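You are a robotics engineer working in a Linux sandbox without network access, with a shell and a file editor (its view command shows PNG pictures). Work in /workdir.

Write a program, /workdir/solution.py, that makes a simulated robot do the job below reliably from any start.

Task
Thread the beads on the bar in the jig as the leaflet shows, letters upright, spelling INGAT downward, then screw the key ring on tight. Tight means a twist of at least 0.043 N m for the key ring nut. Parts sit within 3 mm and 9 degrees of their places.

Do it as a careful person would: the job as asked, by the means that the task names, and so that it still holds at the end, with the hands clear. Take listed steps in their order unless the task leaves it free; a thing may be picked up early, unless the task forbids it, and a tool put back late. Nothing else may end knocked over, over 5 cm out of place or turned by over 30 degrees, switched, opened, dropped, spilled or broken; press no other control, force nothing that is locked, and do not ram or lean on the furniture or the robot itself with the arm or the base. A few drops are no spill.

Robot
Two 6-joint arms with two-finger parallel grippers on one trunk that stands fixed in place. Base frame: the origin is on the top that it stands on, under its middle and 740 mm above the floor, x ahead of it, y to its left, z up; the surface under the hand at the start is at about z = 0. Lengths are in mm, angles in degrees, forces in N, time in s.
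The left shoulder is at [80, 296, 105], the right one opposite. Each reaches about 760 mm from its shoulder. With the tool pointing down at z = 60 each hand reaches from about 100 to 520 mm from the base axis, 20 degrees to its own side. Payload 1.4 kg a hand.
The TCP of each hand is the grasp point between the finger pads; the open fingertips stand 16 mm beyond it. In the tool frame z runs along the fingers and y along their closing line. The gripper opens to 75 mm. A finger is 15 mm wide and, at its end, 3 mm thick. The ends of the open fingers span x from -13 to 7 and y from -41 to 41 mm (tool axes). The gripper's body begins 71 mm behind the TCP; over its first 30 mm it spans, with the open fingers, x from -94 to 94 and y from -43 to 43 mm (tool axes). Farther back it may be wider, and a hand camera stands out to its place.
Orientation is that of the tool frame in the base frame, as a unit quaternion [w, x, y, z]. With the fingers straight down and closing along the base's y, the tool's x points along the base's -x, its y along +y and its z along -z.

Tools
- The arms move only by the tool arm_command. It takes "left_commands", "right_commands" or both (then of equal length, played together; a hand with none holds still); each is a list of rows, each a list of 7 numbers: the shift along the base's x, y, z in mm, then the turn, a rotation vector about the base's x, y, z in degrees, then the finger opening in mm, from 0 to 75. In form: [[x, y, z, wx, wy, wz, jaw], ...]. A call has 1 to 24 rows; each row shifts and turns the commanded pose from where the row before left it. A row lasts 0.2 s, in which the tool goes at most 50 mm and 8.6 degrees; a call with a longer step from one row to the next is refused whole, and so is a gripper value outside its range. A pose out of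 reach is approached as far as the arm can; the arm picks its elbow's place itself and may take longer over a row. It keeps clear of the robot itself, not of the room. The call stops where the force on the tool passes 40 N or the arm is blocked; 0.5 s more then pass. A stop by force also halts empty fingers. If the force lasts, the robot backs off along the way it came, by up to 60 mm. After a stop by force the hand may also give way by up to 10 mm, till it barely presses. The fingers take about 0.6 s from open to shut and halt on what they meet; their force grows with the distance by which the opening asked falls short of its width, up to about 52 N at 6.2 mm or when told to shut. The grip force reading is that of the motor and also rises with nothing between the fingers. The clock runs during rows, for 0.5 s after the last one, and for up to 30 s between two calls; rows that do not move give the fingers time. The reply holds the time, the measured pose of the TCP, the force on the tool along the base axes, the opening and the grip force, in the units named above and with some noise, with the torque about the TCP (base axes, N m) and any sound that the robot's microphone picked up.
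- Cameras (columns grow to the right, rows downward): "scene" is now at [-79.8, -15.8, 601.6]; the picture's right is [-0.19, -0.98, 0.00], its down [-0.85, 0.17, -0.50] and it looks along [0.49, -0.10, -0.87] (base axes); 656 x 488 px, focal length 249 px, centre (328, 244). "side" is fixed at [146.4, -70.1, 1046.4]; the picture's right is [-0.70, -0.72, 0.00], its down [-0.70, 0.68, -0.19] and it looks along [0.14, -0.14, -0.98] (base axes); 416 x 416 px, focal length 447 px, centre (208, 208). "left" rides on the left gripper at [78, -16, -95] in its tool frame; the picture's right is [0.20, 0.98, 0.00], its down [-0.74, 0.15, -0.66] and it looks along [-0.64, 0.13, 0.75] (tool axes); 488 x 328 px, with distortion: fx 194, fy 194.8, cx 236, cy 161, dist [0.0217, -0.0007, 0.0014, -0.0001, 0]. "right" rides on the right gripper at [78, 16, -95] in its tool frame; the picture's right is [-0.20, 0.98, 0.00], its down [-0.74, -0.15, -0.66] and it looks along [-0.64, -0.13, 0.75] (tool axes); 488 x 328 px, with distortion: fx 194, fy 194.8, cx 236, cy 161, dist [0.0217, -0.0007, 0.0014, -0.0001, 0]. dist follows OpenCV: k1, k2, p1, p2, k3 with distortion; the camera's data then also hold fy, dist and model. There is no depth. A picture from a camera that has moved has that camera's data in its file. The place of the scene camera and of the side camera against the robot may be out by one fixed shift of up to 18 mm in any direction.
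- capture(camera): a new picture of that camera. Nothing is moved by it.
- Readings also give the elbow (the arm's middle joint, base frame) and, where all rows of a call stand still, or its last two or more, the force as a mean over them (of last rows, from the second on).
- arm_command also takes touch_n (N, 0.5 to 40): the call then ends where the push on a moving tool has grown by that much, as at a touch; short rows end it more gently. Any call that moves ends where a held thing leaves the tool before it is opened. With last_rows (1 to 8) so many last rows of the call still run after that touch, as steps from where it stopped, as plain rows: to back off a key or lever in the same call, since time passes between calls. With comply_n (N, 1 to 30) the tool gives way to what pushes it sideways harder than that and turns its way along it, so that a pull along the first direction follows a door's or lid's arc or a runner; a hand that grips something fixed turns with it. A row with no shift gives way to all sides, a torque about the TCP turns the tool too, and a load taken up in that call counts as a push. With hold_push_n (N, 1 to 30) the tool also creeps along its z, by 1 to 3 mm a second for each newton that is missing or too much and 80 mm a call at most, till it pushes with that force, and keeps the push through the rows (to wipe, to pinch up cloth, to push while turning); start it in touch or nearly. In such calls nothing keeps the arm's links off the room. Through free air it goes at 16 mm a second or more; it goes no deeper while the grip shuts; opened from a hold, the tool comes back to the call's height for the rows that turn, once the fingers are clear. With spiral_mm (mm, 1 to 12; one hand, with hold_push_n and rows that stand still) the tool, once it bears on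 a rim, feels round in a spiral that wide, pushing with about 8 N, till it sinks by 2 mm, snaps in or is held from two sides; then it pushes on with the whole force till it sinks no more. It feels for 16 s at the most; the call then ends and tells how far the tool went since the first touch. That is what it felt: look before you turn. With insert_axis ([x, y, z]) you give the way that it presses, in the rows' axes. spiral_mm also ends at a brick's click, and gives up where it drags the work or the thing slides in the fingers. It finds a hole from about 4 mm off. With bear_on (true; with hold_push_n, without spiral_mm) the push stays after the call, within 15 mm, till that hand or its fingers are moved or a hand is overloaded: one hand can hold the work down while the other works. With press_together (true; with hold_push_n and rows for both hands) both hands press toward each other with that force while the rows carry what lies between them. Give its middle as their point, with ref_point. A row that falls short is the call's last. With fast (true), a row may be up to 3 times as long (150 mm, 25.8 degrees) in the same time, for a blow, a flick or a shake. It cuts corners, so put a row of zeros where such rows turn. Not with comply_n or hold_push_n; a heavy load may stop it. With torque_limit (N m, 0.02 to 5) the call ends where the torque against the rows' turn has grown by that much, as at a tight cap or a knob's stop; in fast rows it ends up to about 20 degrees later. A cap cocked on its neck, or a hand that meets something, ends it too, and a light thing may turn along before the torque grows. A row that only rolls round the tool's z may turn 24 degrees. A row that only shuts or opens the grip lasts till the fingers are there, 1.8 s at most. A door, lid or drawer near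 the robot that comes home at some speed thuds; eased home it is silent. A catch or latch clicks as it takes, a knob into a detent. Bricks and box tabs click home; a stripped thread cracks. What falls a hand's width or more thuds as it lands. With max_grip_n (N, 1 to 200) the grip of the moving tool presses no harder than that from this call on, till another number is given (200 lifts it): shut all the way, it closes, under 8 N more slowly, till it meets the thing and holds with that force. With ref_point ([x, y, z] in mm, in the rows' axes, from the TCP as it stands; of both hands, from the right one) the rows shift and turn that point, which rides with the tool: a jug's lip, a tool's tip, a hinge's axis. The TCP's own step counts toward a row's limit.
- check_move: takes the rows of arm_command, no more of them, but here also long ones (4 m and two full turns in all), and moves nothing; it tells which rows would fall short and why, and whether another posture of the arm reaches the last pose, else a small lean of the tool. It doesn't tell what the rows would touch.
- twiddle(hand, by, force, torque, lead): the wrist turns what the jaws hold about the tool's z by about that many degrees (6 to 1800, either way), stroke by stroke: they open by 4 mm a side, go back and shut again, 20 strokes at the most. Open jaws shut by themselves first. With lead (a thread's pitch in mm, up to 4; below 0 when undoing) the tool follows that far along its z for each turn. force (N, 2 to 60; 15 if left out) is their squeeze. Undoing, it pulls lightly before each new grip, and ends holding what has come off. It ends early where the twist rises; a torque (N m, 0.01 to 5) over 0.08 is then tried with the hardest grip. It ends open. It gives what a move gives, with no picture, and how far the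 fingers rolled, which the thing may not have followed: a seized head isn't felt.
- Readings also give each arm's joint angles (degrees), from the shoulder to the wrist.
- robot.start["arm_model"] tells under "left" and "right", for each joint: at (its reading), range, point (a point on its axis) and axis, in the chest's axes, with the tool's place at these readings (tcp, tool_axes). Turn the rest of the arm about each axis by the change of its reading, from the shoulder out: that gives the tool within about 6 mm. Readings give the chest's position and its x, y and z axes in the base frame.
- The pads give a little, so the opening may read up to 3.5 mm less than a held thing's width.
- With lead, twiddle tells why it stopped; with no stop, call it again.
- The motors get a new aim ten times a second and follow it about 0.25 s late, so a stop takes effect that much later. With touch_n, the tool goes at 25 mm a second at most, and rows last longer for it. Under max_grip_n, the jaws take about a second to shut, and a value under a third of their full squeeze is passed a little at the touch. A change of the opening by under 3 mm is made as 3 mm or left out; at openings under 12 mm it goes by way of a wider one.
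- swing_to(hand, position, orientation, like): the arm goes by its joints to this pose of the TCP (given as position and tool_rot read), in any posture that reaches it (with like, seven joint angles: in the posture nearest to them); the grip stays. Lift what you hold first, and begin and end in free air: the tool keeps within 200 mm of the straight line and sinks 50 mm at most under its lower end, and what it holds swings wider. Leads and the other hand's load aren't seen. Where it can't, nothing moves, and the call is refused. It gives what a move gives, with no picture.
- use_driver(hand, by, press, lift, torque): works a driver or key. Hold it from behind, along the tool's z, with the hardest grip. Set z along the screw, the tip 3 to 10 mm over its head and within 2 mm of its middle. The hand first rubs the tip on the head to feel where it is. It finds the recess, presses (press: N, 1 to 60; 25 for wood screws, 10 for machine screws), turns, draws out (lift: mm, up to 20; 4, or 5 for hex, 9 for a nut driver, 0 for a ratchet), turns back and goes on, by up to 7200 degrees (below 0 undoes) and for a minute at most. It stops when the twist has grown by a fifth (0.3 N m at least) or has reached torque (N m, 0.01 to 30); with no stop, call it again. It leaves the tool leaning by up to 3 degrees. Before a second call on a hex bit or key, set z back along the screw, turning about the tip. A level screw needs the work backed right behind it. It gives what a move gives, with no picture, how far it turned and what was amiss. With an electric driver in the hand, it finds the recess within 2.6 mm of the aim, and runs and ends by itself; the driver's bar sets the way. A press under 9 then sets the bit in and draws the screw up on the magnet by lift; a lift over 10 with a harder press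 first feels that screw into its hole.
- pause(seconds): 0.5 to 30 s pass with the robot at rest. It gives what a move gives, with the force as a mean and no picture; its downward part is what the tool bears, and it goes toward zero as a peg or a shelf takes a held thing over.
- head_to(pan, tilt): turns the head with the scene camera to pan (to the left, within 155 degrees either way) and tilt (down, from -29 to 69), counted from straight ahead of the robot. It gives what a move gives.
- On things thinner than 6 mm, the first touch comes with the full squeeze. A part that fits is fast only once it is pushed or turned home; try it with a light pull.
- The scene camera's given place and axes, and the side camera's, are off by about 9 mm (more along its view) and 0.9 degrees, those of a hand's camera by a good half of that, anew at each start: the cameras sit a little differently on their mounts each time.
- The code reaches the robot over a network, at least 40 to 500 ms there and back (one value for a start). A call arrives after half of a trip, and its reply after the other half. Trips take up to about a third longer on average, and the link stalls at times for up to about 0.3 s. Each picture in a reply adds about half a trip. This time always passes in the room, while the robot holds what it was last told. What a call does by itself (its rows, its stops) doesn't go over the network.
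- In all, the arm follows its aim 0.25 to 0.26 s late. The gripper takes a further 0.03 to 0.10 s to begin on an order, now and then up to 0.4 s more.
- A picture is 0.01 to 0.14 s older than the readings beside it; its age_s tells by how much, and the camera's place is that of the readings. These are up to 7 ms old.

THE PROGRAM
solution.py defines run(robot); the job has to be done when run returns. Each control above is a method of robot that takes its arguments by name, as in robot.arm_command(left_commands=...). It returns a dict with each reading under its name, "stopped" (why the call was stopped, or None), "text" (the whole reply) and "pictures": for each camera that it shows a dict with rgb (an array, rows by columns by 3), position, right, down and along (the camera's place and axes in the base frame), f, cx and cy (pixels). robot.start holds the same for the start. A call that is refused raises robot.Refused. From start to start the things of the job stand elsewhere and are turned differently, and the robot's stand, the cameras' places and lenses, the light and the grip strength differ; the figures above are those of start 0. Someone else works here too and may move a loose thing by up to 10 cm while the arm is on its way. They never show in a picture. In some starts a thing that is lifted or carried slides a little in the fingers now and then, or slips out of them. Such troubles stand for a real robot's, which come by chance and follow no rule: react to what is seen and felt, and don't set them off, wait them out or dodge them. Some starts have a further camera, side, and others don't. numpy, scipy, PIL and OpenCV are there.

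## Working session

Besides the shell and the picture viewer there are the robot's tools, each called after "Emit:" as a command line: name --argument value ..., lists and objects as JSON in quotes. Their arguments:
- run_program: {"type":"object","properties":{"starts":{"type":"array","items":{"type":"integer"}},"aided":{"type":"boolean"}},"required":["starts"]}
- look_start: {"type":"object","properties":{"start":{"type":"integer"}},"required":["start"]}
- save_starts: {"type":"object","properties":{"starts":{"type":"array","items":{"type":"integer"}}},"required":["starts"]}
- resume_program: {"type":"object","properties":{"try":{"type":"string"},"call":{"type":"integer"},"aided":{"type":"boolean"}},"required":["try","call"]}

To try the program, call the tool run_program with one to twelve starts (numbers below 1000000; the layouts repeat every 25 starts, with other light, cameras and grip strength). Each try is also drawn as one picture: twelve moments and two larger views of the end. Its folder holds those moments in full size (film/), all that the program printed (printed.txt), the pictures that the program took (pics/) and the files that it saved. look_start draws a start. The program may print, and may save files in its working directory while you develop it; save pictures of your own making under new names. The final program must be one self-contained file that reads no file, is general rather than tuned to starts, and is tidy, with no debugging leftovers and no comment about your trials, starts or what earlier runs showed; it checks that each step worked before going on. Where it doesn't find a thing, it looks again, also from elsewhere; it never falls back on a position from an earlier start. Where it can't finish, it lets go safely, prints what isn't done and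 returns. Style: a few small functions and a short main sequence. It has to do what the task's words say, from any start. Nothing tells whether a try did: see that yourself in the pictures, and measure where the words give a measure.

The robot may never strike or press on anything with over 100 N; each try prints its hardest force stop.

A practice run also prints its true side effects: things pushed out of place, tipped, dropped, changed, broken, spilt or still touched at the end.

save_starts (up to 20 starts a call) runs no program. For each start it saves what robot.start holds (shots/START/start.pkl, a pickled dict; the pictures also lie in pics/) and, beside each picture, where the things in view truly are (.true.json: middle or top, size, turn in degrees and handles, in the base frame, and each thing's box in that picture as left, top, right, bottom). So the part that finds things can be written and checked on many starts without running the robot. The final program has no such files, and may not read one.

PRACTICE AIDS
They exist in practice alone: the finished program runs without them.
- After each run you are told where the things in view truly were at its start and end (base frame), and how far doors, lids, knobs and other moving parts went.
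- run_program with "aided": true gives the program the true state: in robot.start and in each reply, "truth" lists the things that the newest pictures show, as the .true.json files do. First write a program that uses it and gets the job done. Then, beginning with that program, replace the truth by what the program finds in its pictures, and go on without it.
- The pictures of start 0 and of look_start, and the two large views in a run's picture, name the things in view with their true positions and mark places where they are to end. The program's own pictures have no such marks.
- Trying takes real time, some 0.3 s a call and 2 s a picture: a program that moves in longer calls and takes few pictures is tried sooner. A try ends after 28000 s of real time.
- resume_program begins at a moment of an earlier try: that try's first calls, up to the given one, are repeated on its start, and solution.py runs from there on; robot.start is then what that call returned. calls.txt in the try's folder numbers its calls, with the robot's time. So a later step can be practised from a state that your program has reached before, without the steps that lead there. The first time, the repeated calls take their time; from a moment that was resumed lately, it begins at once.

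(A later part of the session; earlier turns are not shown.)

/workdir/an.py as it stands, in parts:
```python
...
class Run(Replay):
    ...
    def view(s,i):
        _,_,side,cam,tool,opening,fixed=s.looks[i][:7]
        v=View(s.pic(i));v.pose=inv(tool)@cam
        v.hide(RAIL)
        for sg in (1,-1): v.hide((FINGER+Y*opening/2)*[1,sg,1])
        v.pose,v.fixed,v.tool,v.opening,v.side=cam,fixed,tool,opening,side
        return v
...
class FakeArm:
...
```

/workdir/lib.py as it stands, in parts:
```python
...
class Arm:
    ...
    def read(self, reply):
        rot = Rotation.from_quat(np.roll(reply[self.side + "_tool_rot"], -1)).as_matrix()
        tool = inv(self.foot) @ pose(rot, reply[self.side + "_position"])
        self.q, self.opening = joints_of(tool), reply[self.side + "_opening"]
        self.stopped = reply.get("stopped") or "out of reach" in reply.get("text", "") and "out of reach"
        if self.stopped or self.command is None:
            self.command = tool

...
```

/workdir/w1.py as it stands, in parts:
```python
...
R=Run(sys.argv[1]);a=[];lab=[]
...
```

```bash
cd /workdir && cat src/50_parts.py src/55_sight.py src/60_bench.py
```

```text
# ---------------------------------------------------------------- parts

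HOLD = np.array([1.0, 0, 13])
RING_HEIGHT, RING_RADIUS = 21.5, 10.7
RING = circle(RING_RADIUS, 0) @ spin(X, 90) + RING_HEIGHT * Z
# The ways in which each shape can lie: the tilt of its hole and its roll about that.
LIES = {"cube": [(0, 0), (90, 0), (180, 0)], "flower": [(0, 0), (90, 30)], "round": [(0, 0), (80, 0)],
        "nut": [(0, 0), (90, -28), (90, -14), (90, 0), (90, 14), (90, 28)]}


def facing(heading, pitch, at=(0, 0, 0)):
    """Poses of the tool that hold a thing at a place; with more pitch the camera is lower."""
    return pose(spin(Z, heading) @ spin(Y, np.negative(pitch)) @ DOWN, at) @ pose(at=-HOLD)


def outside(shape, points):
    """How far points lie outside of a shape."""
    x, y, z = points.T
    radius = np.hypot(x, y)
    side = {"cube": box_gap(points[:, :2], 0, 5.5) - 1.5, "round": np.hypot(radius, z) - 8.5,
            "flower": radius - 7.8 + 0.7 * np.cos(6 * np.arctan2(y, x)), "nut": radius - 6.8}[shape]
    edge = {"cube": 0.8, "round": 0.1, "flower": 2.5, "nut": 0.3}[shape]
    end = np.maximum(z + 1.5 * (shape == "nut"), -z)
    return box_gap(np.c_[np.maximum(side + 7, 0), end], 0, 7 - edge) - edge


def skin(shape):
    """Points on a shape's surface, one to the square millimetre, and their normals."""
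    points = lattice(*[span(-9, 9, 1)] * 3)
    points = points[abs(outside(shape, points) + 0.01) < 0.5]
    normals = np.array([outside(shape, points + d) - outside(shape, points - d) for d in np.eye(3) / 10]).T
    normals /= norm(normals, axis=1, keepdims=True) + 1e-9
    return points - normals * outside(shape, points)[:, None], normals


def ink(letter, points, normals):
    """How dark a bead's surface is from its hole and letters, and how that stands out on its face."""
    image = cv2.putText(np.zeros((200, 200), np.uint8), letter or ".", (60, 130), 0, 3.1, 255, 14)
    left, top, width, height = cv2.boundingRect(image)
    across = left + width / 2 + 10 * (normals[:, 0] * points[:, 1] - normals[:, 1] * points[:, 0])
    down = top + height / 2 - 10 * points[:, 2]
    letters = cv2.GaussianBlur(image, (0, 0), 4)[down.astype(int) % 200, across.astype(int) % 200] / 255
    radius = norm(points[:, :2], axis=1)
    ends = (abs(normals[:, 2]) > 0.8) & (radius < 5)
    sides = (abs(normals[:, :2]).max(1) > 0.99) & (np.sort(abs(points))[:, 1] < 5.5) & bool(letter)
    dark = ends * np.clip(3 - radius, 0, 1) + sides * letters
    return dark, dark - sum(face * dark[face].mean() for face in (ends, sides) if face.any())


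class Part:
    """A bead or the nut. Its frame lies in the middle of its body, with z up along its hole."""

    def __init__(self, colour, shape, letter=""):
        self.colour, self.shape = colour, shape
        self.name = "key ring" if shape == "nut" else colour + " bead"
        self.points, self.normals = skin(shape)
        tilts, rolls = np.transpose(LIES[shape])
        self.lies = spin(X, tilts) @ spin(Z, rolls)
        self.dark, self.pattern = ink(letter, self.points, self.normals)
        self.width = 17.0 if shape in ("flower", "round") else 14.0
        self.reversible = shape != "nut" and letter in "HINOSXZ"
        step = {"cube": 90, "flower": 60, "round": 15, "nut": 180}[shape]
        ends = spin(X, [0, 180][:1 + self.reversible])
        self.alike = pose(spin(Z, np.arange(0, 360, step))[:, None] @ ends).reshape(-1, 4, 4)
        self.pose, self.sightings = None, []

    def balls(self):
        balls = np.array([[0, 0, 0, 10.0], [0, 0, RING_HEIGHT, 12]])[:1 + (self.shape == "nut")]
        return apply(self.pose, balls[:, :3]), balls[:, 3]

    def flips(self, poses):
        """The quarter turns from each pose to an upright one."""
        up = abs(poses[..., 2, 2]) if self.reversible else poses[..., 2, 2]
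        return 1 * (up < (0.9 if self.shape == "round" else 0.7)) + (up < -0.7)

    def resting(self, poses):
        """The poses that the part falls into when let go, and by how many degrees it tips."""
        ups = poses[..., 2, :3]
        faces = np.sign(ups) * np.eye(3)[abs(ups).argmax(-1)]
        if self.shape != "cube":
            faces = np.where(abs(ups[..., 2:]) > 0.75, ups * Z, ups * [1, 1, 0])
        faces = (poses[..., :3, :3] @ faces[..., None])[..., 0]
        faces /= norm(faces, axis=-1, keepdims=True)
        angles = np.degrees(np.arccos(np.clip(faces[..., 2], -1, 1)))
        axes = np.cross(faces, Z)
        tips = turn(axes * (angles / (norm(axes, axis=-1) + 1e-9))[..., None])
        return self.grounded(pose(tips @ poses[..., :3, :3], poses[..., :3, 3])), angles

    def grounded(self, poses):
        """The poses, moved up or down till the part touches the board or the table."""
        points = apply(poses, np.vstack([self.points[::3], RING[:24 * (self.shape == 'nut')]]))
        return shifted(poses, np.multiply.outer((ground(points) - points[..., 2]).max(-1), Z))

    def put(self, found):
        """Takes a pose: among those that look alike, the nearest to the last."""
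        poses, last = found @ self.alike, np.eye(4) if self.pose is None else self.pose
        self.pose = poses[((poses * last)[:, :3, :3].sum((1, 2)) + 9 * (poses[:, 2, 2] > -0.7)).argmax()]

    def grasps(self, pitches):
        """Poses of the tool in the part's frame."""
        step = {"cube": 90, "flower": 30}.get(self.shape, 15)
        grasps = facing(*lattice(np.arange(0, 360, step), pitches).T)
        if self.shape != "nut":
            return grasps
        grasps = shifted(grasps, -1.5 * Z * abs(grasps[:, :1, 1]))
        x, y, z = np.moveaxis(apply(inv(grasps), RING), -1, 0)
        return grasps[~((abs(y) > 5) & (z < 18) & (x < 8.5) & (x > 0.65 * z - 18)).any(1)]


# ---------------------------------------------------------------- parts in pictures

# Logarithms of red and of blue over green, less those of the board, as real and imaginary part.
TINTS = {"red": 0.84 + 0.15j, "purple": 0.09 + 0.45j, "blue": -0.39 + 0.31j, "green": -0.5 - 0.19j,
         "yellow": 0.06 - 0.82j, "pink": 0.37 + 0.19j, "orange": 0.34 - 0.5j, "teal": -0.83 + 0.06j}


def disc(radius):
    return cv2.getStructuringElement(cv2.MORPH_ELLIPSE, (2 * int(radius) + 1,) * 2)


def peaks(image, where, size):
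    """How far the pixels of one region rise over all that is larger than a disc of that size there."""
    image = cv2.GaussianBlur(image, (0, 0), 0.5)
    lowest = cv2.erode(np.where(where, cv2.medianBlur(image, 5), 9), disc(size))
    return np.where(where, image - cv2.dilate(np.where(where, lowest, -9), disc(size)), np.nan)


def likeness(view, part, far):
    """For each pixel, from -1 to 1, how much it looks like a part at this distance."""
    if part.colour in TINTS:
        ratio = view.tint / TINTS[part.colour]
        like = np.clip(5 * (ratio.real - abs(ratio.imag) / 2 - 0.42), -1, view.colours == part.colour)
        return np.where(view.hidden, np.maximum(like, 0), like).astype(np.float32)
    size = 13 * view.lens[0, 0] / far
    light = peaks(view.grey, view.board, size) / 0.14 - 2.3
    bluish = peaks(view.tint.imag - view.tint.real, view.table, size) / 0.04 - 2.5
    plain = 10 * (0.25 - abs(view.tint + 0.05))
    return np.nan_to_num(np.clip(np.minimum(np.fmax(light, bluish), plain), -1, 1)).astype(np.float32)


def sighting(view, part, place):
    """A view, with the images that poses of a part near a place are matched to.

    They hold the likeness, the dark marks, and the edges' strength with their direction doubled.
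    """
    far = norm(view.pose[:3, 3] - place)
    marks = cv2.morphologyEx(view.grey, cv2.MORPH_BLACKHAT, disc(3 * view.lens[0, 0] / far))
    level = np.nan_to_num(view.sample(view.grey, place + lattice(*[[-4, 0, 4]] * 3))).mean()
    down, right = np.gradient(view.rgb / np.exp(level), axis=(0, 1))
    edges = ((right + 1j * down) ** 2).mean(2) + 1e-9
    edges *= np.log1p(5 * np.sqrt(abs(edges))) / abs(edges) * ~view.hidden
    return view, np.float32(np.dstack([likeness(view, part, far), np.minimum(marks, 0.8), edges.real, edges.imag]))


def along_edges(loops, sighted):
    """How strongly closed lines in space run along edges in a picture, on average."""
    view, images = sighted
    sides = np.roll(loops, -1, -2) - loops
    edges = view.sample(images, loops + np.multiply.outer([1, 3, 5], sides) / 6)[..., 2:].mean(0) @ [1, 1j]
    ways = (view.pixels(loops + sides) - view.pixels(loops)) @ [1, 1j] + 1e-9
    return -np.nansum((edges * abs(ways) ** 3 / ways ** 2).real, -1) / abs(ways).sum(-1)


def evidence(part, poses, sighted):
    """How well a picture bears out each pose: by colour, by hole and letters, by outline and by ring."""
    view, images = sighted
    points = apply(poses, part.points)
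    like, marks = np.moveaxis(view.sample(images, points)[..., :2], -1, 0)
    eyes = apply(inv(poses), view.pose[:3, 3])
    eyes /= norm(eyes, axis=1, keepdims=True)
    slant, ups = eyes @ part.normals.T, poses[:, 2, :3]
    areas, ring = np.maximum(slant, 0) / part.width ** 2, np.zeros(len(poses))
    if part.shape == "nut":
        mirrored = 2 * slant * (ups @ part.normals.T) - (eyes * ups).sum(1, keepdims=True)
        areas *= np.clip(1 + 1.5 * mirrored, 0.2, 1)
        aside = np.cross(np.cross(Y, RING - RING_HEIGHT * Z), eyes[:, None])
        aside /= norm(aside, axis=-1, keepdims=True)
        ring = sum(along_edges(apply(poses, RING + side * aside), sighted) for side in (1, -1))
    farthest = (view.pixels(points) @ circle(1, 0, 28)[:, :2].T).argmax(1)
    return np.array([np.nansum(areas * like * (1 - part.dark), 1),
                     20 * np.nansum(areas * (part.pattern * marks - 0.03 * part.dark), 1),
                     1.5 * along_edges(np.take_along_axis(points, farthest[..., None], 1), sighted), 1.2 * ring])


def support(part, found, sighted):
    """How well a part shows in a pose: about 2 if clearly, about 0 if not at all."""
    colour, marks, rim, ring = evidence(part, found[None], sighted)[:, 0]
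    return 2 * min(colour + rim, ring - 0.2) if part.shape == "nut" else colour + marks + rim


def fit(part, place, sightings, dice):
    """The pose on the ground near a place that fits some pictures best."""
    def worth(tries):
        return sum(evidence(part, tries, sighted).sum(0) for sighted in sightings)

    rots = spin(Z, np.arange(0, 360, 10))[:, None] @ part.lies[:, None, None]
    tries = part.grounded(pose(rots, place + lattice(*[span(-4, 4, 2)] * 2, [0])))
    poses = np.array([some[worth(some).argmax()] for some in tries.reshape(len(rots), -1, 4, 4)])
    scores = worth(poses)
    for step in np.geomspace(1.2, 0.15, 7):
        steps = dice.normal(0, step, (30, len(poses), 6)) * (dice.random((30, len(poses), 6)) < 0.7)
        tries = part.grounded(moved(poses, steps * [1, 1, 0, 0, 0, 6]))
        gains = np.vstack([scores, worth(tries.reshape(-1, 4, 4)).reshape(30, -1)])
        poses, scores = np.vstack([[poses], tries])[gains.argmax(0), range(len(poses))], gains.max(0)
    return poses[(scores + 0.02 * poses[:, 2, 2] * (1 if part.pose is None else part.pose[2, 2])).argmax()]


def blobs(view, part):
    """The likeliest places on the ground for a part in a view, each with a score."""
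    xs, ys = span(-450, 450, 3), span(-300, 240, 3)
    places = lattice(xs, ys, [7])
    places[:, 2] += ground(places)
    like = np.where(view.clutter, -1, likeness(view, part, max(100, 0.9 * view.pose[2, 3])))
    seen = np.nan_to_num(view.sample(like, places), nan=-1).reshape(len(xs), len(ys))
    way = view.pose[:3, 3] - places
    score = cv2.GaussianBlur(seen, (0, 0), 1.4).ravel() + 0.5 * way[:, 2] / norm(way, axis=1) - norm(way, axis=1) / 800
    found = []
    while len(found) < 3 and score.max() > 0:
        found.append((score.max(), places[score.argmax()], view))
        score[norm(places - found[-1][1], axis=1) < 25] = -1
    return found


# ---------------------------------------------------------------- the bench and ways across it

class Bench:
    """What stands where, and how the arms keep clear of it."""

    def __init__(self, robot):
        self.robot = robot
        scene = View(robot.start["pictures"]["scene"])
        self.board, _ = find_board(scene)
        scene.pose = inv(self.board) @ scene.pose
        self.leaflet = find_leaflet(scene)
        self.arms = sorted((Arm(robot, side, self.board) for side in ("left", "right")),
                           key=lambda arm: norm(arm.stand[:2, 3] - BAR))
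        self.parts, self.threaded = [Part(*one) for one in CHARM + SPARES], 0
        self.dice = np.random.default_rng(0)

    def post(self, arm):
        """The place of the post that bears the robot's head."""
        return apply(moved(arm.stand, arm.errors[0]) @ inv(arm.foot), np.zeros(3))[:2]

    def gaps(self, points, arm, but=None):
        """The distances from points to all that an arm must not touch, but for one part."""
        post, other = self.post(arm), self.arms[arm is self.arms[0]]
        x, y, z = np.moveaxis(apply(inv(self.leaflet), points), -1, 0)
        lean = np.arctan2(LEAFLET_DEPTH, LEAFLET_HEIGHT)
        gaps = [np.maximum.reduce([z * np.sin(lean) - y * np.cos(lean), abs(x) - LEAFLET_HALF - 5,
                                   z - LEAFLET_HEIGHT, y - LEAFLET_BACK + 0.2 * z]) - 4,
                WALL - points[..., 1],
                box_gap(points, [*BAR, 0], [*JIG_HALF, JIG_TOP]),
                pole_gap(points, CUSHION, 11, 18), pole_gap(points, post, 55, 25),
                pole_gap(points, post, 36, 700), pole_gap(points, other.stand[:2, 3], 70, 130),
                pole_gap(points, BAR, 10, FOOT_TOP + BEAD * min(self.threaded, 7))]
        if but != "bar":
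            gaps.append(pole_gap(points, BAR, *((13, KEY_RING_TOP) if self.threaded > 7 else (3, BAR_TOP))))
        balls = [part.balls() for part in self.parts if part is not but and part.pose is not None]
        centres, radii = other.balls(other.q, other.jaw)
        centres, radii = (np.concatenate(both) for both in zip((centres, radii + 30), *balls))
        apart = cdist(points.reshape(-1, 3), centres) - radii
        return np.minimum.reduce(gaps + [apart.min(1).reshape(points.shape[:-1])])

    def clearance(self, arm, q, jaw, but=None):
        """The room around an arm at joint angles; at a part, its fingertips may go low."""
        centres, radii = arm.balls(q, jaw)
        below = np.minimum(centres[..., 2], box_gap(centres, 0, [*BOARD_HALF, BOARD_TOP])) - radii
        below[..., :8] = 4 * below[..., :8] + 8 if but else below[..., :8] - 15
        return np.minimum(self.gaps(centres, arm, but) - radii, below).min(-1)

    def travel(self, arm, goal):
        """Moves an arm to joint angles, by way of up to two others where things are between."""
        if leeway(goal) < -3:
            raise Trouble("out of the %s arm's reach" % arm.side)
        jaw = max(arm.jaw, arm.opening)
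        ends = np.array([arm.q, goal])
        ends_room = self.clearance(arm, ends, jaw) - 2

        def lack(stops):
            q = np.linspace(stops[:, :-1], stops[:, 1:], 14, axis=2).reshape(len(stops), -1, 6)
            far = norm(tool_of(q)[..., None, :3, 3] - tool_of(ends)[:, :3, 3], axis=-1)
            need = np.minimum(arm.margin(), (ends_room + 0.15 * far).min(-1))
            return np.maximum(need - self.clearance(arm, q, jaw), 0).max(1)

        routes = ends[None]
        for vias in (1, 1, 2, 2, 2, 2, 0):
            lacks = lack(routes)
            if lacks.min() == 0:
                break
            if not vias:
                raise Trouble("no free way for the %s arm" % arm.side)
            shares = np.sort(self.dice.random((80, vias, 1)), 1).round(1)
            between = arm.q + shares * (goal - arm.q) + self.dice.random((80, 1, 1)) * (
                [0, -30, 0, -10, 0, 0] + self.dice.normal(size=(80, vias, 6)) * [10, 15, 15, 15, 10, 15])
            between = np.clip(between, LOW_STOP + 4, HIGH_STOP - 4)
            routes = np.insert(np.tile(ends, (80, 1, 1)), [1] * vias, between, 1)
        route = routes[(abs(np.diff(routes, axis=1)).sum((1, 2)) + 1e6 * (lacks > 0)).argmin()]
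        if not arm.send(np.repeat(route[1:], 2, 0)[:-1]):
            raise Trouble("the %s arm was stopped: %s" % (arm.side, arm.stopped))

    def ease(self, arm, tools, jaw, but=None):
        """How comfortably an arm takes poses of its tool; below zero where it cannot."""
        q = arm.joints(tools)
        ease = np.minimum(leeway(q), 8)
        some = ease > 0
        if some.any():
            ease[some] = np.minimum(ease[some], self.clearance(arm, q[some], jaw, but) - 1)
        return ease

    def viewpoint(self, arm, spot, far, aside):
        """Joint angles from which an arm's camera sees a spot from above, at least so far off."""
        heading, pitch, side, farther = self.dice.uniform([-90, 0, -15, 1], [90, 50, 15, 2.2], (1200, 4)).T
        rots = spin(Z, arm.heading(spot) + heading) @ spin(Y, -pitch) @ spin(X, side) @ DOWN
        cameras = arm.camera(pose(rots))
        sights = cameras[:, :3, :3] @ [0, -0.3, 0.95]
        q = arm.joints(pose(rots, spot - cameras[:, :3, 3] - sights * far * farther[:, None]))
        blocked = self.gaps(spot - sights[:, None] * span(30, 140, 10)[:, None], arm).min(1) < 9
        cost = 100 * farther + pitch + 80 * blocked
        cost += 0.1 * abs(q - arm.q).sum(1) if aside is None else abs(heading - aside)
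        for best in np.argsort(cost):
            if leeway(q[best]) > 3 and self.clearance(arm, q[best], 75) > arm.margin():
                return q[best]
        raise Trouble("the %s arm cannot look there" % arm.side)

    def clutter(self, arm):
        """The corners of convex bodies that hide the board or the table from an arm's camera."""
        other = self.arms[arm is self.arms[0]]
        yield block(JIG_HALF + 1, JIG_TOP + 1) + [*BAR, 0]
        yield block([9, 9], FOOT_TOP + BEAD * min(self.threaded, 6)) + [*BAR, 0]
        yield block([3, 3], BAR_TOP + 2) + [*BAR, 0]
        yield block([10, 10], 18) + [*CUSHION, 0]
        yield block([35, 35], 500) + [*self.post(arm), 0]
        yield apply(self.leaflet, [[x, share * LEAFLET_DEPTH - 3, share * LEAFLET_HEIGHT]
                                   for x in (-LEAFLET_HALF - 5, LEAFLET_HALF + 5) for share in (0, 1)])
        for one in (arm, other):
            yield apply(moved(one.stand, one.errors[0]), block([38, 100], 20))
            yield apply(moved(one.stand, one.errors[0]), block([40, 40], 130))

    def look(self, arm):
        """A picture by an arm's camera, with its colours, and with where bare board and table show."""
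        view = arm.look()
        view.clutter = np.any([view.hidden] + [view.covered(thing) for thing in self.clutter(arm)], 0)
        view.board = view.covered(block(BOARD_HALF - 1, BOARD_TOP)[1::2]) & ~view.clutter
        view.table = ~view.covered(block(BOARD_HALF + 1, BOARD_TOP)) & ~view.clutter
        red, green, blue = np.moveaxis(cv2.GaussianBlur(np.log(view.rgb + 5), (0, 0), 0.6), -1, 0)
        tint = red - green + 1j * (blue - green)
        if view.fixed:
            arm.balance = np.median(tint[view.board].real) + 1j * np.median(tint[view.board].imag)
        view.tint = (tint - arm.balance).astype(np.complex64)
        ratios = [view.tint / one + 1e-6 for one in TINTS.values()]
        unlike = [abs(np.angle(ratio)) + 0.3 * abs(np.log(abs(ratio))) for ratio in ratios]
        view.colours = np.array(list(TINTS))[np.argmin(unlike, 0)]
        return view

    def look_at(self, arm, spot, far, aside=None):
        self.travel(arm, self.viewpoint(arm, np.asarray(spot, float), far, aside))
        return self.look(arm)
```

```bash
cd /workdir && cat src/65_find.py src/70_plan.py
```

```text
# ---------------------------------------------------------------- finding the parts

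SURVEY = [(0, -20), (-70, -60), (-220, -60), (-220, 60), (-70, 60), (70, 60), (220, 60), (220, -60), (70, -60)]
FOLDED = np.array([0.0, -25, 110, 80, 0, 0])
SEEN = 0.7


def calibrate(bench, arm):
    """Looks all over the board, so that the arm learns its errors; gives the views."""
    arm.jaw, views = 75.0, []
    for count, spot in enumerate(SURVEY * 3):
        with suppress(Trouble):
            views.append(bench.look_at(arm, [*spot, 0], 230 if arm.fixes else 300))
            if count + 1 >= len(SURVEY) and len(arm.fixes) > 3:
                arm.tips = find_fingertips(arm.brightest)
                arm.calibrate()
                return [view for view in views + [bench.look(arm)] if view.fixed]
    raise Trouble("the %s hand's camera does not find the board's grid" % arm.side)


def recognise(bench, part, view, place):
    """How well a part shows near a place in a view, and its pose there."""
    sighted = sighting(view, part, place)
    found = fit(part, place, [sighted], bench.dice)
    shows = support(part, found, sighted)
    if part.colour == "white" and SEEN < shows < 1.5:
        shows *= recognise(bench, bench.parts[len(CHARM) - 1], view, place)[0] < max(shows, 1.5)
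    return shows, found


def locate(bench, part, views):
    """Sets a part's pose if it shows in one of the views."""
    spots = sorted((blob for view in views for blob in blobs(view, part)), key=lambda blob: -blob[0])
    best = SEEN
    for _, place, view in spots[:8]:
        shows, found = recognise(bench, part, view, place)
        if shows > best:
            best, part.sightings = shows, []
            part.put(found)
        if best > 1.5:
            break
    return best > SEEN


def survey(bench):
    """Folds the idle arm away, calibrates the other and notes where the parts lie."""
    with suppress(Trouble):
        bench.travel(bench.arms[1], FOLDED)
    views = calibrate(bench, bench.arms[0])
    for part in bench.parts:
        locate(bench, part, views)


def examine(bench, part, view):
    """Fits a part's pose to a new view, and to the last ones unless it has moved; tells whether it shows."""
    shows, found = recognise(bench, part, view, part.pose[:3, 3])
    if shows < SEEN:
        return False
    sighted = sighting(view, part, found[:3, 3])
    still = norm((found - part.pose)[:3, 3]) < 5 and support(part, part.pose, sighted) > 0.4 * shows
    part.sightings = (part.sightings[-3:] if still else []) + [sighted]
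    part.put(fit(part, found[:3, 3], part.sightings, bench.dice) if part.sightings[1:] else found)
    return True


def note_neighbours(bench, part, view):
    """Looks for those other parts near one that are no longer where they were."""
    for other in bench.parts[bench.threaded + 1:]:
        if other.pose is None or norm((other.pose - part.pose)[:3, 3]) < 150 and support(
                other, other.pose, sighting(view, other, other.pose[:3, 3])) < SEEN / 2:
            locate(bench, other, [view])


def inspect(bench, part):
    """Looks closely at a part from two sides, following it if it lies elsewhere; tells whether it shows."""
    part.sightings = []
    for aside in (-45, 45, 0, -70, 70):
        view = bench.look_at(bench.arms[0], part.pose[:3, 3], 150, aside)
        if not examine(bench, part, view):
            if not locate(bench, part, [view]) and aside >= 0 and not part.sightings:
                return False
        elif part.sightings[1:]:
            note_neighbours(bench, part, view)
            return True
    return bool(part.sightings)


def find(bench, part):
    """Gets a close look at a part; where it is not, searches in ever wider circles."""
    last = np.zeros(3) if part.pose is None else part.pose[:3, 3] * [1, 1, 0]
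    spots = lattice(span(-360, 360, 120), [-170, -60, 50, 130], [0])
    for spot in [last] + sorted(spots, key=lambda spot: norm(spot - last)):
        with suppress(Trouble):
            if part.pose is not None and inspect(bench, part):
                return
        part.pose = None
        with suppress(Trouble):
            locate(bench, part, [bench.look_at(bench.arms[0], spot, 250)])
    raise Trouble("the %s is not to be found" % part.name)


# ---------------------------------------------------------------- planning

Plan = namedtuple("Plan", "ease grasp jaw end threads", defaults=[-np.inf, None, None, None, False])
NEXT_PITCHES = ([15, 20, 25], [-45, 55], [-135, 140])
HOVER = 40 * Z
FINGER_END = lattice([-6, 7], [-15, 15], [16.5])
SPARE, EASY = 13, 2


def raised(part, grasps):
    """Grasps of a part where it lies, moved up as far as the fingertips need to clear the ground."""
    tips = apply(part.pose @ grasps, FINGER_END)
    lack = (ground(part.pose[:3, 3]) + 1.5 - tips[..., 2]).max(-1)
    return inv(part.pose) @ shifted(part.pose @ grasps, np.outer(np.maximum(lack, 0), Z))


def reach_ease(bench, arm, part, tools, jaw):
    """How easily an arm comes down to poses with its fingers around a part."""
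    ease = np.full(tools.shape[:-2], -99.0)
    for rise in (0, 0.5, 1):
        some = (tools[..., 2, 2] < -0.4) & (abs(tools[..., 2, 1]) < 0.6) & ((ease > 0) | (rise == 0))
        if some.any():
            now = bench.ease(arm, shifted(tools[some], rise * HOVER), jaw, part)
            ease[some] = np.minimum(now, ease[some]) if rise else now
    return ease - 20 * abs(tools[..., 2, 1])


def plan_threading(bench, arm, part):
    """The best way to take an upright part to the bar's tip."""
    if part.pose[2, 2] < 0.999:
        return Plan()
    jaw = part.width + SPARE
    grasps = raised(part, part.grasps(span(20, 25, 5) if part.shape == "nut" else span(10, 35, 5)))
    taking = reach_ease(bench, arm, part, part.pose @ grasps, jaw)
    step = {"cube": 90, "flower": 60}.get(part.shape, 30)
    ends = pose(spin(Z, np.arange(0, 360, step)), [*BAR, BAR_TOP + 7])
    tools = ends[:, None] @ grasps
    giving = np.minimum(*(bench.ease(arm, shifted(tools, rise * Z), jaw, "bar") for rise in (16, -7)))
    ease = np.minimum(taking, giving)
    end, grasp = np.unravel_index((ease - 9 * abs(grasps[:, 2, 0])).argmax(), ease.shape)
    return Plan(ease[end, grasp], grasps[grasp], jaw, ends[end], True)


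def free_spots(bench, arm, part):
    """Roomy places on the board, near to the arm that threads and within this arm's reach."""
    spots = lattice(span(-240, 240, 20), span(-85, 85, 17), [BOARD_TOP + 7])
    far, main = (norm(spots[:, :2] - one.stand[:2, 3], axis=1) for one in (arm, bench.arms[0]))
    room = np.minimum(bench.gaps(spots, arm, part), norm(spots[:, :2] - BAR, axis=1) - 50)
    worth = np.minimum(room, 45) - 0.1 * abs(main - 320) - 0.2 * np.maximum(far - 400, 0)
    return spots[np.argsort(worth + bench.dice.normal(0, 4, len(spots)))[-14:]]


def plan_setting_down(bench, arm, part, grasps, taking, jaw, flips):
    """The best move to a pose on the board that is at most so many flips from upright."""
    picked, pitch = lattice(np.flatnonzero(taking > EASY * (taking > EASY).any()), span(-40, 45, 5)).T
    if not len(picked):
        return Plan()
    grasps, taking = grasps[picked.astype(int)], taking[picked.astype(int)]
    rests, tipping = part.resting(facing(0 * pitch, pitch) @ inv(grasps))
    chance = 8.0 ** -part.flips(rests) * ((tipping < 16) & (part.flips(rests) <= flips)) + 1e-9
    tries = bench.dice.choice(len(pitch), 1500, p=chance / chance.sum())
    places = bench.dice.choice(free_spots(bench, arm, part), len(tries))
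    heading = arm.heading(places) + bench.dice.uniform(-115, 115, len(tries))
    grasps, tipping = grasps[tries], tipping[tries]
    ends = shifted(part.grounded(facing(heading, pitch[tries], places) @ inv(grasps)), 0.7 * Z)
    ease = np.minimum(taking[tries], reach_ease(bench, arm, part, ends @ grasps, jaw))
    rests, worth = part.resting(ends)[0], ease - 200
    for count, pitches in enumerate(NEXT_PITCHES):
        some = np.flatnonzero((part.flips(rests) == count) & (ease > 0))
        some = some[np.argsort(0.2 * tipping[some] - ease[some])[:40]]
        if len(some):
            tools = rests[some, None] @ part.grasps(pitches)
            then = reach_ease(bench, bench.arms[0], part, tools, part.width + SPARE).max(1)
            worth[some] = (ease[some] + then - 0.2 * tipping[some] - 30 * count
                           - 70 * (np.minimum(ease[some], then - 1) < EASY))
    best = worth.argmax()
    return Plan(ease[best], grasps[best], jaw, ends[best])


def plan_moving(bench, arm, part):
    """The best way to take a part by its sides and set it down nearer to upright."""
    jaw = part.width + SPARE
    grasps = part.grasps(span(-175, 180, 5))
    tools = part.pose @ grasps
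    grasps = raised(part, grasps[(abs(tools[:, 2, 1]) < 0.35) & (tools[:, 2, 2] < -0.4)])
    grasps = np.vstack([grasps, inv(part.pose) @ shifted(part.pose @ grasps, 2 * Z)])
    taking = reach_ease(bench, arm, part, part.pose @ grasps, jaw) - np.repeat([0, 3], len(grasps) // 2)
    return plan_setting_down(bench, arm, part, grasps, taking, jaw, part.flips(part.pose))


def plan_pinching(bench, arm, part):
    """The best way to pinch a part that is hard to get at from any side, and move it to more room."""
    pitch, aside, higher = lattice(span(-40, 45, 5), [-4, 0, 4], [0, 3]).T
    best = (-np.inf,)
    for heading in range(0, 360, 10):
        along, across = spin(Z, heading).T[:2]
        points = part.points @ part.pose[:3, :3].T
        reach = points[abs(points @ along) < 8] @ across
        middle = part.pose[:3, 3] + across * (reach.max() + reach.min()) / 2
        tools = facing(heading + 0 * pitch, pitch, middle + np.outer(aside, along) + np.outer(higher, Z))
        jaw = np.ptp(reach) + SPARE - 4
        taking = reach_ease(bench, arm, part, tools, jaw) - abs(aside) / 4 - higher / 3
        askew = 1 - abs(across @ part.pose[:3, :3]).max()
        if taking.max() - 5 * askew > best[0] and (part.shape != "nut" or askew < 0.02):
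            best = taking.max() - 5 * askew, inv(part.pose) @ tools, taking, jaw
    return plan_setting_down(bench, arm, part, *best[1:], 2) if best[1:] else Plan()


def best_plan(bench, arm, part):
    """The most direct plan that is easy enough, or else the easiest."""
    plans = []
    for planner in (plan_threading, plan_moving, plan_pinching):
        plans.append(planner(bench, arm, part))
        if plans[-1].ease > EASY:
            break
    plan = max(plans, key=lambda plan: plan.ease)
    if plan.ease <= 0:
        raise Trouble("there is no way to take the " + part.name)
    return plan
```

```bash
cd /workdir && cat src/80_handle.py src/85_screw.py src/90_main.py; cat mk.sh dev/harness.py dev/full.py; cat an.py; cat w1.py
```

```text
# ---------------------------------------------------------------- handling

AROUND, OVER_TIP, ON_BAR = np.array([[1.2, 1.2, 1.2, 2.5, 2.5, 4], [0.6, 0.6, 1.5, 3, 3, 5], [1, 1, 1.5, 3, 3, 5]])
TRIES_AT_TIP = 1.3 * np.array([0 * X, X, -X, Y, -Y])


def approach(bench, arm, part, plan):
    """Brings the open fingers down over a part; tells whether the plan still suits what shows from there."""
    planned, arm.jaw = part.pose, plan.jaw
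    bench.travel(arm, arm.joints(shifted(planned @ plan.grasp, HOVER)))
    for rise in (8, None):
        if not examine(bench, part, bench.look(arm)):
            raise Trouble("the %s has moved" % part.name)
        if part.shape == "round":
            part.put(part.pose @ pose(spin(Z, turn_of(inv(part.pose) @ planned)[2])))
        if norm(change(planned, part.pose) / np.repeat([6, 14], 3)) > 1:
            arm.glide(shifted(planned @ plan.grasp, HOVER))
            return False
        if rise:
            arm.glide(shifted(part.pose @ plan.grasp, rise * Z))
    return True


def take(bench, arm, part, plan):
    """Grips the part between the fingers and lifts it."""
    if arm.settle(part.pose @ plan.grasp, AROUND) > 2.5:
        raise Trouble("the fingers do not get around the " + part.name)
    opening = arm.grip(0)
    if not arm.holds() or plan.threads and abs(opening + 0.6 - part.width) > 1.5:
        raise Trouble("the fingers do not close well on the " + part.name)
    bench.look(arm)
    held = inv(arm.tool()) @ part.pose
    held[:3, :3] = turn(np.degrees(np.cross(held[:3, :3] @ plan.grasp[:3, 1], Y))) @ held[:3, :3]
    held[1, 3] = inv(plan.grasp)[1, 3]
    arm.load, arm.held, part.pose = part, held, None
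    if not arm.glide(shifted(arm.tool(), HOVER)):
        raise Trouble("the %s did not come up" % part.name)


def carry(bench, arm, goal):
    """Takes the part in the fingers to a pose, and gets the hand's bearings there."""
    bench.travel(arm, arm.joints(goal @ inv(arm.held)))
    bench.look(arm)
    if not arm.holds():
        raise Trouble("the %s slipped out" % arm.load.name)


def release(arm, jaw, rise):
    arm.grip(jaw)
    arm.load = None
    arm.glide(shifted(arm.tool(), rise * Z))


def set_down(bench, arm, plan):
    part = arm.load
    end = shifted(part.grounded(plan.end @ plan.grasp @ arm.held), 0.5 * Z)
    carry(bench, arm, shifted(end, HOVER))
    arm.glide(shifted(end, 6 * Z) @ inv(arm.held))
    bench.look(arm)
    arm.settle(end, np.array([4, 4, 1, 3, 3, 6]), arm.held, tries=3)
    part.put(part.resting(arm.tool() @ arm.held)[0])
    release(arm, plan.jaw, HOVER[2])


def slip_over_tip(bench, arm, end, depths):
    """Lowers the part in the fingers on the bar's tip; tells whether it sinks so deep."""
    bottom = arm.held @ pose(at=-7 * Z)
    arm.settle(shifted(end, -4.5 * Z), OVER_TIP, bottom)
    for depth in depths:
        goal = shifted(end, -(7 + depth) * Z)
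        if arm.settle(goal, ON_BAR, bottom, tries=2) > 9 or (arm.tool() @ bottom - goal)[2, 3] > 2.2:
            return False
    return True


def thread(bench, arm, plan):
    """Slips the part in the fingers over the bar's tip, feeling for its hole, and lets it go."""
    part = arm.load
    carry(bench, arm, shifted(plan.end, 16 * Z))
    for offset in TRIES_AT_TIP @ spin(Z, -arm.heading(BAR)):
        arm.glide(shifted(plan.end, offset + 8 * Z) @ inv(arm.held))
        bench.look(arm)
        if slip_over_tip(bench, arm, shifted(plan.end, offset), [4] if part.shape == "nut" else [4, 10]):
            return release(arm, plan.jaw, 45)
        if not arm.holds():
            break
    raise Trouble("the %s does not go on the bar" % part.name)


def is_on_bar(bench, part):
    """Tells whether a part shows in its place on the bar."""
    height = BAR_TOP + 3 if part.shape == "nut" else FOOT_TOP + BEAD * (bench.threaded + 0.5)
    place = np.array([*BAR, height])
    poses = pose(spin(Z, span(0, 175, 5))[:, None], place + np.outer(span(-3, 3, 1), Z)).reshape(-1, 4, 4)
    for aside in (0, 50):
        sighted = sighting(bench.look_at(bench.arms[0], place, 150, aside), part, place)
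        if support(part, poses[evidence(part, poses, sighted).sum(0).argmax()], sighted) > SEEN:
            return True
    return False


def free_hand(bench, arm):
    """After a mishap, puts down what a hand holds and takes it up out of the way."""
    part = arm.load
    with suppress(Trouble):
        if part and arm.holds():
            arm.glide(shifted(arm.tool(), 25 * Z))
            jaw = arm.opening + SPARE
            return set_down(bench, arm, plan_setting_down(
                bench, arm, part, inv(arm.held)[None], np.array([8.0]), jaw, 2))
    if part:
        part.put(part.resting(arm.tool() @ arm.held)[0])
    with suppress(Trouble):
        release(arm, max(arm.jaw, 30), 25)


def advance(bench, arm, part):
    """Takes a part one step on: to a better pose, or to the bar. Tells whether it went there."""
    find(bench, part)
    try:
        for _ in range(3):
            plan = best_plan(bench, arm, part)
            if approach(bench, arm, part, plan):
                take(bench, arm, part, plan)
                (thread if plan.threads else set_down)(bench, arm, plan)
                return plan.threads
    except Trouble as trouble:
        print("Trying again: %s." % trouble)
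        lost_at_bar = arm.load and norm(arm.tool()[:2, 3] - BAR) < 30 and not arm.holds()
        free_hand(bench, arm)
        return lost_at_bar


def bring_on_bar(bench, part):
    for _ in range(16):
        if advance(bench, bench.arms[0], part) and is_on_bar(bench, part):
            part.pose = None
            bench.threaded += 1
            return
    raise Trouble("the %s does not get on the bar" % part.name)


# ---------------------------------------------------------------- screwing

THREAD_PITCH, STROKE, NUT_JAW = 0.7, 130, 38
TIGHT = 0.15


def around_nut(arm, angles, height):
    return facing(arm.heading(BAR) + angles, 22 + 0 * angles, [*BAR, height])


def hand_angle(arm):
    return turn_of(arm.tool() @ inv(around_nut(arm, 0.0, 0)))[2]


def stroke(bench, arm, height):
    """Takes a new grip on the nut and turns it clockwise; gives the angle, and whether it resists."""
    start = STROKE / 2
    arm.grip(NUT_JAW)
    arm.send(arm.joints(around_nut(arm, span(hand_angle(arm), start, 6.5), height + 0.5)))
    bench.look(arm)
    arm.settle(around_nut(arm, start, height) @ pose(at=HOLD), ON_BAR, pose(at=HOLD))
    if not 11 < arm.grip(0) < 25:
        raise Trouble("the fingers find no key ring on the bar")
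    arm.send(arm.joints(around_nut(arm, span(start, -start, 6.5), height)), torque_limit=TIGHT)
    return start - hand_angle(arm), "torque" in (arm.stopped or "")


def screw_tight(bench, arm):
    """Turns the nut on the bar's tip, stroke by stroke, till it resists a new grip at once."""
    height, resisted = BAR_TOP + 3, False
    arm.jaw = NUT_JAW
    bench.travel(arm, arm.joints(around_nut(arm, 0.0, height + 50)))
    arm.glide(around_nut(arm, 0.0, height))
    for _ in range(40):
        angle, resists = stroke(bench, arm, height)
        if resists and resisted and angle < 30:
            return release(arm, NUT_JAW, 60)
        height, resisted = max(height - THREAD_PITCH * angle / 360, FOOT_TOP + 7 * BEAD + 8), resists
    raise Trouble("the key ring does not get tight")


# ---------------------------------------------------------------- the job

def run(robot):
    bench = Bench(robot)
    try:
        survey(bench)
        for part in bench.parts[:len(CHARM)]:
            bring_on_bar(bench, part)
        screw_tight(bench, bench.arms[0])
        print("The beads are on the bar and the key ring is tight.")
    except (Trouble, robot.Refused) as trouble:
        left = ["thread the " + part.name for part in bench.parts[bench.threaded:len(CHARM)]]
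        print("Not done: %s (%s)." % (", ".join(left + ["tighten the key ring"]), trouble))
        with suppress(Trouble, robot.Refused):
            free_hand(bench, bench.arms[0])
#!/bin/bash
cd /workdir; cat src/*.py > lib.py
if [ -n "$1" ]; then cat lib.py dev/harness.py dev/$1.py > solution.py; fi
if [ -n "$2" ]; then python3 -c "
import base64,zlib,sys
print('BLOB=%r'%base64.b64encode(zlib.compress(open('$2','rb').read())))" >> solution.py; fi
import pickle, time, traceback
np.set_printoptions(precision=2,suppress=True,linewidth=170)
class Log:
    def __init__(s,robot): s.r=robot; s.start=robot.start; s.Refused=robot.Refused; s.log=[('start',{},robot.start)]; s.notes=[]; s.truth={}; s.see(robot.start)
    def see(s,r):
        for t in r.get('truth') or []: s.truth[t['name']]=t
    def __getattr__(s,n):
        def f(**k):
            r=getattr(s.r,n)(**k); s.log.append((n,k,r)); s.see(r); return r
        return f
    def note(s,*a): s.notes.append((len(s.log)-1,)+a)
    def save(s):
        for i,(n,k,r) in enumerate(s.log):
            if i and r.get('pictures'):
                r['pictures']={c:{a:b for a,b in p.items() if a!='rgb'} for c,p in r['pictures'].items()}
        pickle.dump((s.log,s.notes),open('log.pkl','wb'))
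job=run
def run(robot):
    r=Log(robot)
    try: main(r)
    except Exception as e: print(repr(e),[(f.name,f.lineno) for f in traceback.extract_tb(e.__traceback__) if f.name!='g'][-5:])
    finally: r.save()
def tcp_pose(heading,tilt,at,side=0): return pose(spin(Z,heading)@spin(Y,-tilt)@spin(X,side)@DOWN,at)
def true_pose(robot,name):
    b=robot.truth['bead board'];B=pose(spin(Z,b['yaw']),[*b['centre'][:2],0]);t=robot.truth[name]
    return inv(B)@pose(spin(Z,t['yaw']),t['centre'])
def say(a,tag):
    r=a.reply;s=a.side
    print(tag,'tcp',a.tool()[:3,3],'jaw',r[s+'_opening'],r[s+'_gripper_force'],'F',r[s+'_ft_force'],'T',r[s+'_torque'],r['stopped'],[l for l in r['text'].split('\n') if not l.split(':')[0] in r and l.strip()][:3])
def outward(a,at):
    o=np.asarray(at)[:2]-a.stand[:2,3];return np.degrees(np.arctan2(o[1],o[0]))
def calib(b,a):
    h=outward(a,BAR);R=spin(Z,h);bar=np.r_[BAR,0]
    for dh,tilt,side,o,s,z in [(0,28,0,-20,0,205),(35,30,0,-10,0,195),(-35,30,0,-10,30,195),(0,20,15,-60,-50,175),(0,20,-15,-70,50,175),(0,40,0,-70,0,210)]:
        b.travel(a,a.joints(tcp_pose(h+dh,tilt,bar+R@[o,s,z],side)));a.look()
    a.tips=find_fingertips(a.brightest);a.calibrate();a.look()
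_look=Arm.look
def _noted(self,*a,**k):
    v=_look(self,*a,**k);self.robot.note('look',self.side,v.pose,self.tool(),self.opening,v.fixed);return v
Arm.look=_noted
def checkpoint(robot,b,tag):
    b.robot=None
    for a in b.arms: a.robot=None
    st=dict(b.__dict__,arms=[dict(a.__dict__,eye=dict(a.eye.__dict__,rgb=None,grey=None,hidden=None),brightest=a.brightest.astype(np.float16),reply={k:v for k,v in a.reply.items() if k!='pictures'}) for a in b.arms],parts=[p.__dict__ for p in b.parts],truth=robot.truth)
    for k in list(st):
        if k in('views',): st[k]=[]
    pickle.dump(st,open(f'ck_{tag}.pkl','wb'));print('ck',tag,len(robot.log)-1,end=' ')
    b.robot=robot
    for a in b.arms: a.robot=robot
def restore(robot,blob):
    import base64,zlib
    st=pickle.loads(zlib.decompress(base64.b64decode(blob)))
    def make(c,d): o=c.__new__(c);o.__dict__.update(d);return o
    robot.truth.update(st.pop('truth'))
    b=make(Bench,st);b.robot=robot;b.parts=[make(Part,p) for p in b.parts];b.arms=[make(Arm,a) for a in b.arms]
    for a in b.arms: a.robot=robot;a.eye=make(View,a.eye);a.brightest=a.brightest.astype(np.float32)
    return b

import functools
EV=[]
def plain(x):
    if isinstance(x,Part): return dict(name=x.name,pose=x.pose)
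    if isinstance(x,Arm): return dict(side=x.side,tool=x.tool(),held=x.held,q=x.q,opening=x.opening,load=x.load and x.load.name)
    if isinstance(x,Plan): return tuple(x)
    if isinstance(x,(np.ndarray,float,int,bool,str,np.floating,np.bool_)): return x
    if isinstance(x,tuple): return tuple(map(plain,x))
def traced(name):
    f=globals()[name]
    @functools.wraps(f)
    def g(*a,**k):
        R=ROBOT[0];i=len(R.log)-1;before=[plain(x) for x in a];t=time.process_time()
        try:
            r=f(*a,**k);R.note('call',name,i,before,[plain(x) for x in a],plain(r),None,time.process_time()-t);return r
        except Exception as e:
            R.note('call',name,i,before,[plain(x) for x in a],None,repr(e),time.process_time()-t);raise
    globals()[name]=g
for n in 'survey locate examine recognise inspect find approach take carry set_down slip_over_tip thread is_on_bar free_hand best_plan bring_on_bar stroke screw_tight'.split(): traced(n)
ROBOT=[None]
def main(robot):
    ROBOT[0]=robot;job(robot)
    print('calls',len(robot.log),'cpu',round(time.process_time()))
exec(open('/workdir/lib.py').read())
from tools import *
import os,time,sys
np.set_printoptions(precision=1,suppress=True,linewidth=200)
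KEYS=['red','purple','blue','green','yellow','pink','white','key','orange','teal']
class Run(Replay):
    def __init__(s,run):
        super().__init__(run);s.name=run;s.T=[];T={}
        for i,(n,k,r) in enumerate(s.log):
            if r.get('truth'): T=dict(T,**{t['name']:dict(t,i=i) for t in r['truth']})
            s.T.append(T)
        s.calls=[n for n in s.notes if n[1]=='call'];s.looks={n[0]:n for n in s.notes if n[1]=='look'}
    def B(s,i):
        b=s.T[i]['bead board'];return inv(pose(spin(Z,b['yaw']),[*b['centre'][:2],0]))
    def true(s,i,name):
        t=[t for n,t in s.T[i].items() if n.split()[0]==name.split()[0]]
        if not t: return None
        t=t[0];return dict(at=apply(s.B(i),np.array(t['centre'])),yaw=(t['yaw']-s.T[i]['bead board']['yaw']),tilt=t['tilt'],age=i-t['i'])
    def view(s,i):
        _,_,side,cam,tool,opening,fixed=s.looks[i][:7]
        v=View(s.pic(i));v.pose=inv(tool)@cam
        v.hide(RAIL)
        for sg in (1,-1): v.hide((FINGER+Y*opening/2)*[1,sg,1])
        v.pose,v.fixed,v.tool,v.opening,v.side=cam,fixed,tool,opening,side
        return v
    def err(s,i,name,P):
        t=s.true(i,name)
        if P is None or t is None: return 'none'
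        c=apply(P,Z*12.3*(name=='key ring'));tilt=np.degrees(np.arccos(np.clip(P[2,2],-1,1)))
        m={'red':60,'key':180}.get(name.split()[0],90)
        yaw=(np.degrees(np.arctan2(P[1,0],P[0,0]))-t['yaw']+m/2)%m-m/2
        return f"e{c-t['at']} tilt {tilt:.0f}/{t['tilt']} dyaw {yaw:.0f}"+(f" age{t['age']}" if t['age'] else '')
    def show(s,lo=0,hi=1e9,only=None):
        for n in s.calls:
            i,_,f,i0,before,after,r,exc,cpu=n
            if not lo<=i<=hi or only and f not in only: continue
            part=[x for x in after if isinstance(x,dict) and 'name' in x];arm=[x for x in after if isinstance(x,dict) and 'side' in x]
            fx='' if i not in s.looks else ('F' if s.looks[i][6] else 'u')
            o=f'{i0}-{i}{fx} {f} '
            if f=='recognise': o+=f"{part[0]['name']} {r[0]:.1f} {r[1][:3,3]} "+s.err(i,part[0]['name'],r[1])
            elif f=='best_plan': o+=f"ease {r[0]:.1f} threads {r[4]} jaw {r[2]}" if r else ''
            elif f in('carry','slip_over_tip','take') and arm[0]['load']:
                a=arm[0];t=s.true(i,a['load']);o+=f"{r} jaw {a['opening']} held {a['held'][:3,3]} "+s.err(i,a['load'],a['tool']@a['held'])+f" true {t['at']-[*BAR,0]}"
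            elif part and f in('examine','locate','find','approach','inspect','is_on_bar'): o+=f"{part[0]['name']} {r} {part[0]['pose'][:3,3] if part[0]['pose'] is not None else ''} "+s.err(i,part[0]['name'],part[0]['pose'])
            elif f=='stroke': o+=f"{r} jaw {arm[0]['opening']}"
            print(o,exc or '')
    def crop(s,i,at=None,half=50,k=3):
        v=s.view(i);im=v.rgb.astype(np.uint8)
        if at is None: return im
        c=v.pixels(at).round().astype(int);im=np.pad(im,((200,200),(200,200),(0,0)));c=np.clip(c,-100,[580,420])+200
        return up(im[c[1]-half:c[1]+half,c[0]-half:c[0]+half],k)
SPEC=dict(zip(KEYS,CHARM+SPARES))
PARTS={k:Part(*s) for k,s in SPEC.items()}
class FakeArm:
    def __init__(s,v): s.v=v;s.balance=0;s.side=v.side
    def look(s): return s.v
def bench_of(R):
    if 'bench' not in R.__dict__: R.bench=Bench(R)
    return R.bench
def full_view(R,i):
    b=bench_of(R);b.threaded=sum(1 for n in R.calls if n[2]==('thread' if R.name<'026' else 'bring_on_bar') and not n[7] and n[0]<i)
    v=R.view(i);a=FakeArm(v)
    if not v.fixed:
        js=[j for j in R.looks if j<i and R.looks[j][6] and R.looks[j][2]==v.side]
        if js: a.balance=full_view(R,js[-1]).balance
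    v=b.look(a);v.balance=a.balance;return v
def zoom(v,img,at,half=32,k=4):
    c=np.clip(v.pixels(at).round().astype(int),-100,[580,420])+200
    if img.ndim==2: img=np.dstack([np.clip(127+127*img,0,255)]*3)
    im=np.pad(img.astype(np.uint8),((200,200),(200,200),(0,0)))
    return up(im[c[1]-half:c[1]+half,c[0]-half:c[0]+half],k)
if __name__=='__main__':
    a=sys.argv;Run(a[1]).show(int(a[2]) if a[2:] else 0,int(a[3]) if a[3:] else 1e9,a[4].split(',') if a[4:] else None)
from an import *
# w1.py RUN key:id[:x,y,z] ... picture crop, likeness
R=Run(sys.argv[1]);a=[];lab=[]
for spec in sys.argv[2:]:
    key,i,*at=spec.split(':');i=int(i);v=full_view(R,i);at=np.array(eval(at[0]),float) if at else R.true(i,key)['at'];far=norm(at-v.pose[:3,3]);h=int(max(12,40*150/far))
    a+=[cv2.resize(zoom(v,x,at,h,1),(200,200),interpolation=cv2.INTER_CUBIC) for x in(255*(v.rgb/255)**.7,likeness(v,PARTS[key],far))];lab+=[spec,f"{far:.0f} {v.sample(np.dstack([v.tint.real,v.tint.imag]),at+[[3,3,6]])[0].round(2).tolist()}"]
montage(a,6,'m',lab)
```

```bash
cd /workdir && export OMP_NUM_THREADS=1 OPENBLAS_NUM_THREADS=1 && python3 - <<'E'
s=open('an.py').read()
s=s.replace('''class FakeArm:
    def __init__(s,v): s.v=v;s.balance=0;s.side=v.side
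    def look(s): return s.v
''','')
s=s.replace("v=R.view(i);a=FakeArm(v)\n","v=R.view(i);a=[x for x in b.arms if x.side==v.side][0];a.balance=0\n")
s=s.replace("    v=b.look(a);v.balance","    a.look=lambda:v;v=b.look(a);v.balance")
open('an.py','w').write(s)
E
ls runs | tail -3; python3 an.py runs/027_start101 70 100; python3 an.py runs/027_start101 295 345; python3 w1.py runs/027_start101 blue:79:121.6,-49.5,15 blue:79:160,45,15 blue:82:160,45,15 blue:84:160,45,15 teal:84:160,45,15
```

```text
026_start103
026_start112
027_start101Traceback (most recent call last):
  File "/workdir/an.py", line 70, in <module>
    a=sys.argv;Run(a[1]).show(int(a[2]) if a[2:] else 0,int(a[3]) if a[3:] else 1e9,a[4].split(',') if a[4:] else None)
               ~~~^^^^^^
  File "/workdir/an.py", line 8, in __init__
    super().__init__(run);s.name=run;s.T=[];T={}
    ~~~~~~~~~~~~~~~~^^^^^
  File "/workdir/tools.py", line 24, in __init__
    s.dir=f'/workdir/runs/{run}'; s.log,s.notes=pickle.load(open(s.dir+'/log.pkl','rb')); s.start=s.log[0][2]; s.i=0
                                                            ~~~~^^^^^^^^^^^^^^^^^^^^^^^
FileNotFoundError: [Errno 2] No such file or directory: '/workdir/runs/runs/027_start101/log.pkl'
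Traceback (most recent call last):
  File "/workdir/an.py", line 70, in <module>
    a=sys.argv;Run(a[1]).show(int(a[2]) if a[2:] else 0,int(a[3]) if a[3:] else 1e9,a[4].split(',') if a[4:] else None)
               ~~~^^^^^^
  File "/workdir/an.py", line 8, in __init__
    super().__init__(run);s.name=run;s.T=[];T={}
    ~~~~~~~~~~~~~~~~^^^^^
  File "/workdir/tools.py", line 24, in __init__
    s.dir=f'/workdir/runs/{run}'; s.log,s.notes=pickle.load(open(s.dir+'/log.pkl','rb')); s.start=s.log[0][2]; s.i=0
                                                            ~~~~^^^^^^^^^^^^^^^^^^^^^^^
FileNotFoundError: [Errno 2] No such file or directory: '/workdir/runs/runs/027_start101/log.pkl'
Traceback (most recent call last):
  File "/workdir/w1.py", line 3, in <module>
    R=Run(sys.argv[1]);a=[];lab=[]
  File "/workdir/an.py", line 8, in __init__
    super().__init__(run);s.name=run;s.T=[];T={}
    ~~~~~~~~~~~~~~~~^^^^^
  File "/workdir/tools.py", line 24, in __init__
    s.dir=f'/workdir/runs/{run}'; s.log,s.notes=pickle.load(open(s.dir+'/log.pkl','rb')); s.start=s.log[0][2]; s.i=0
                                                            ~~~~^^^^^^^^^^^^^^^^^^^^^^^
FileNotFoundError: [Errno 2] No such file or directory: '/workdir/runs/runs/027_start101/log.pkl'
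```

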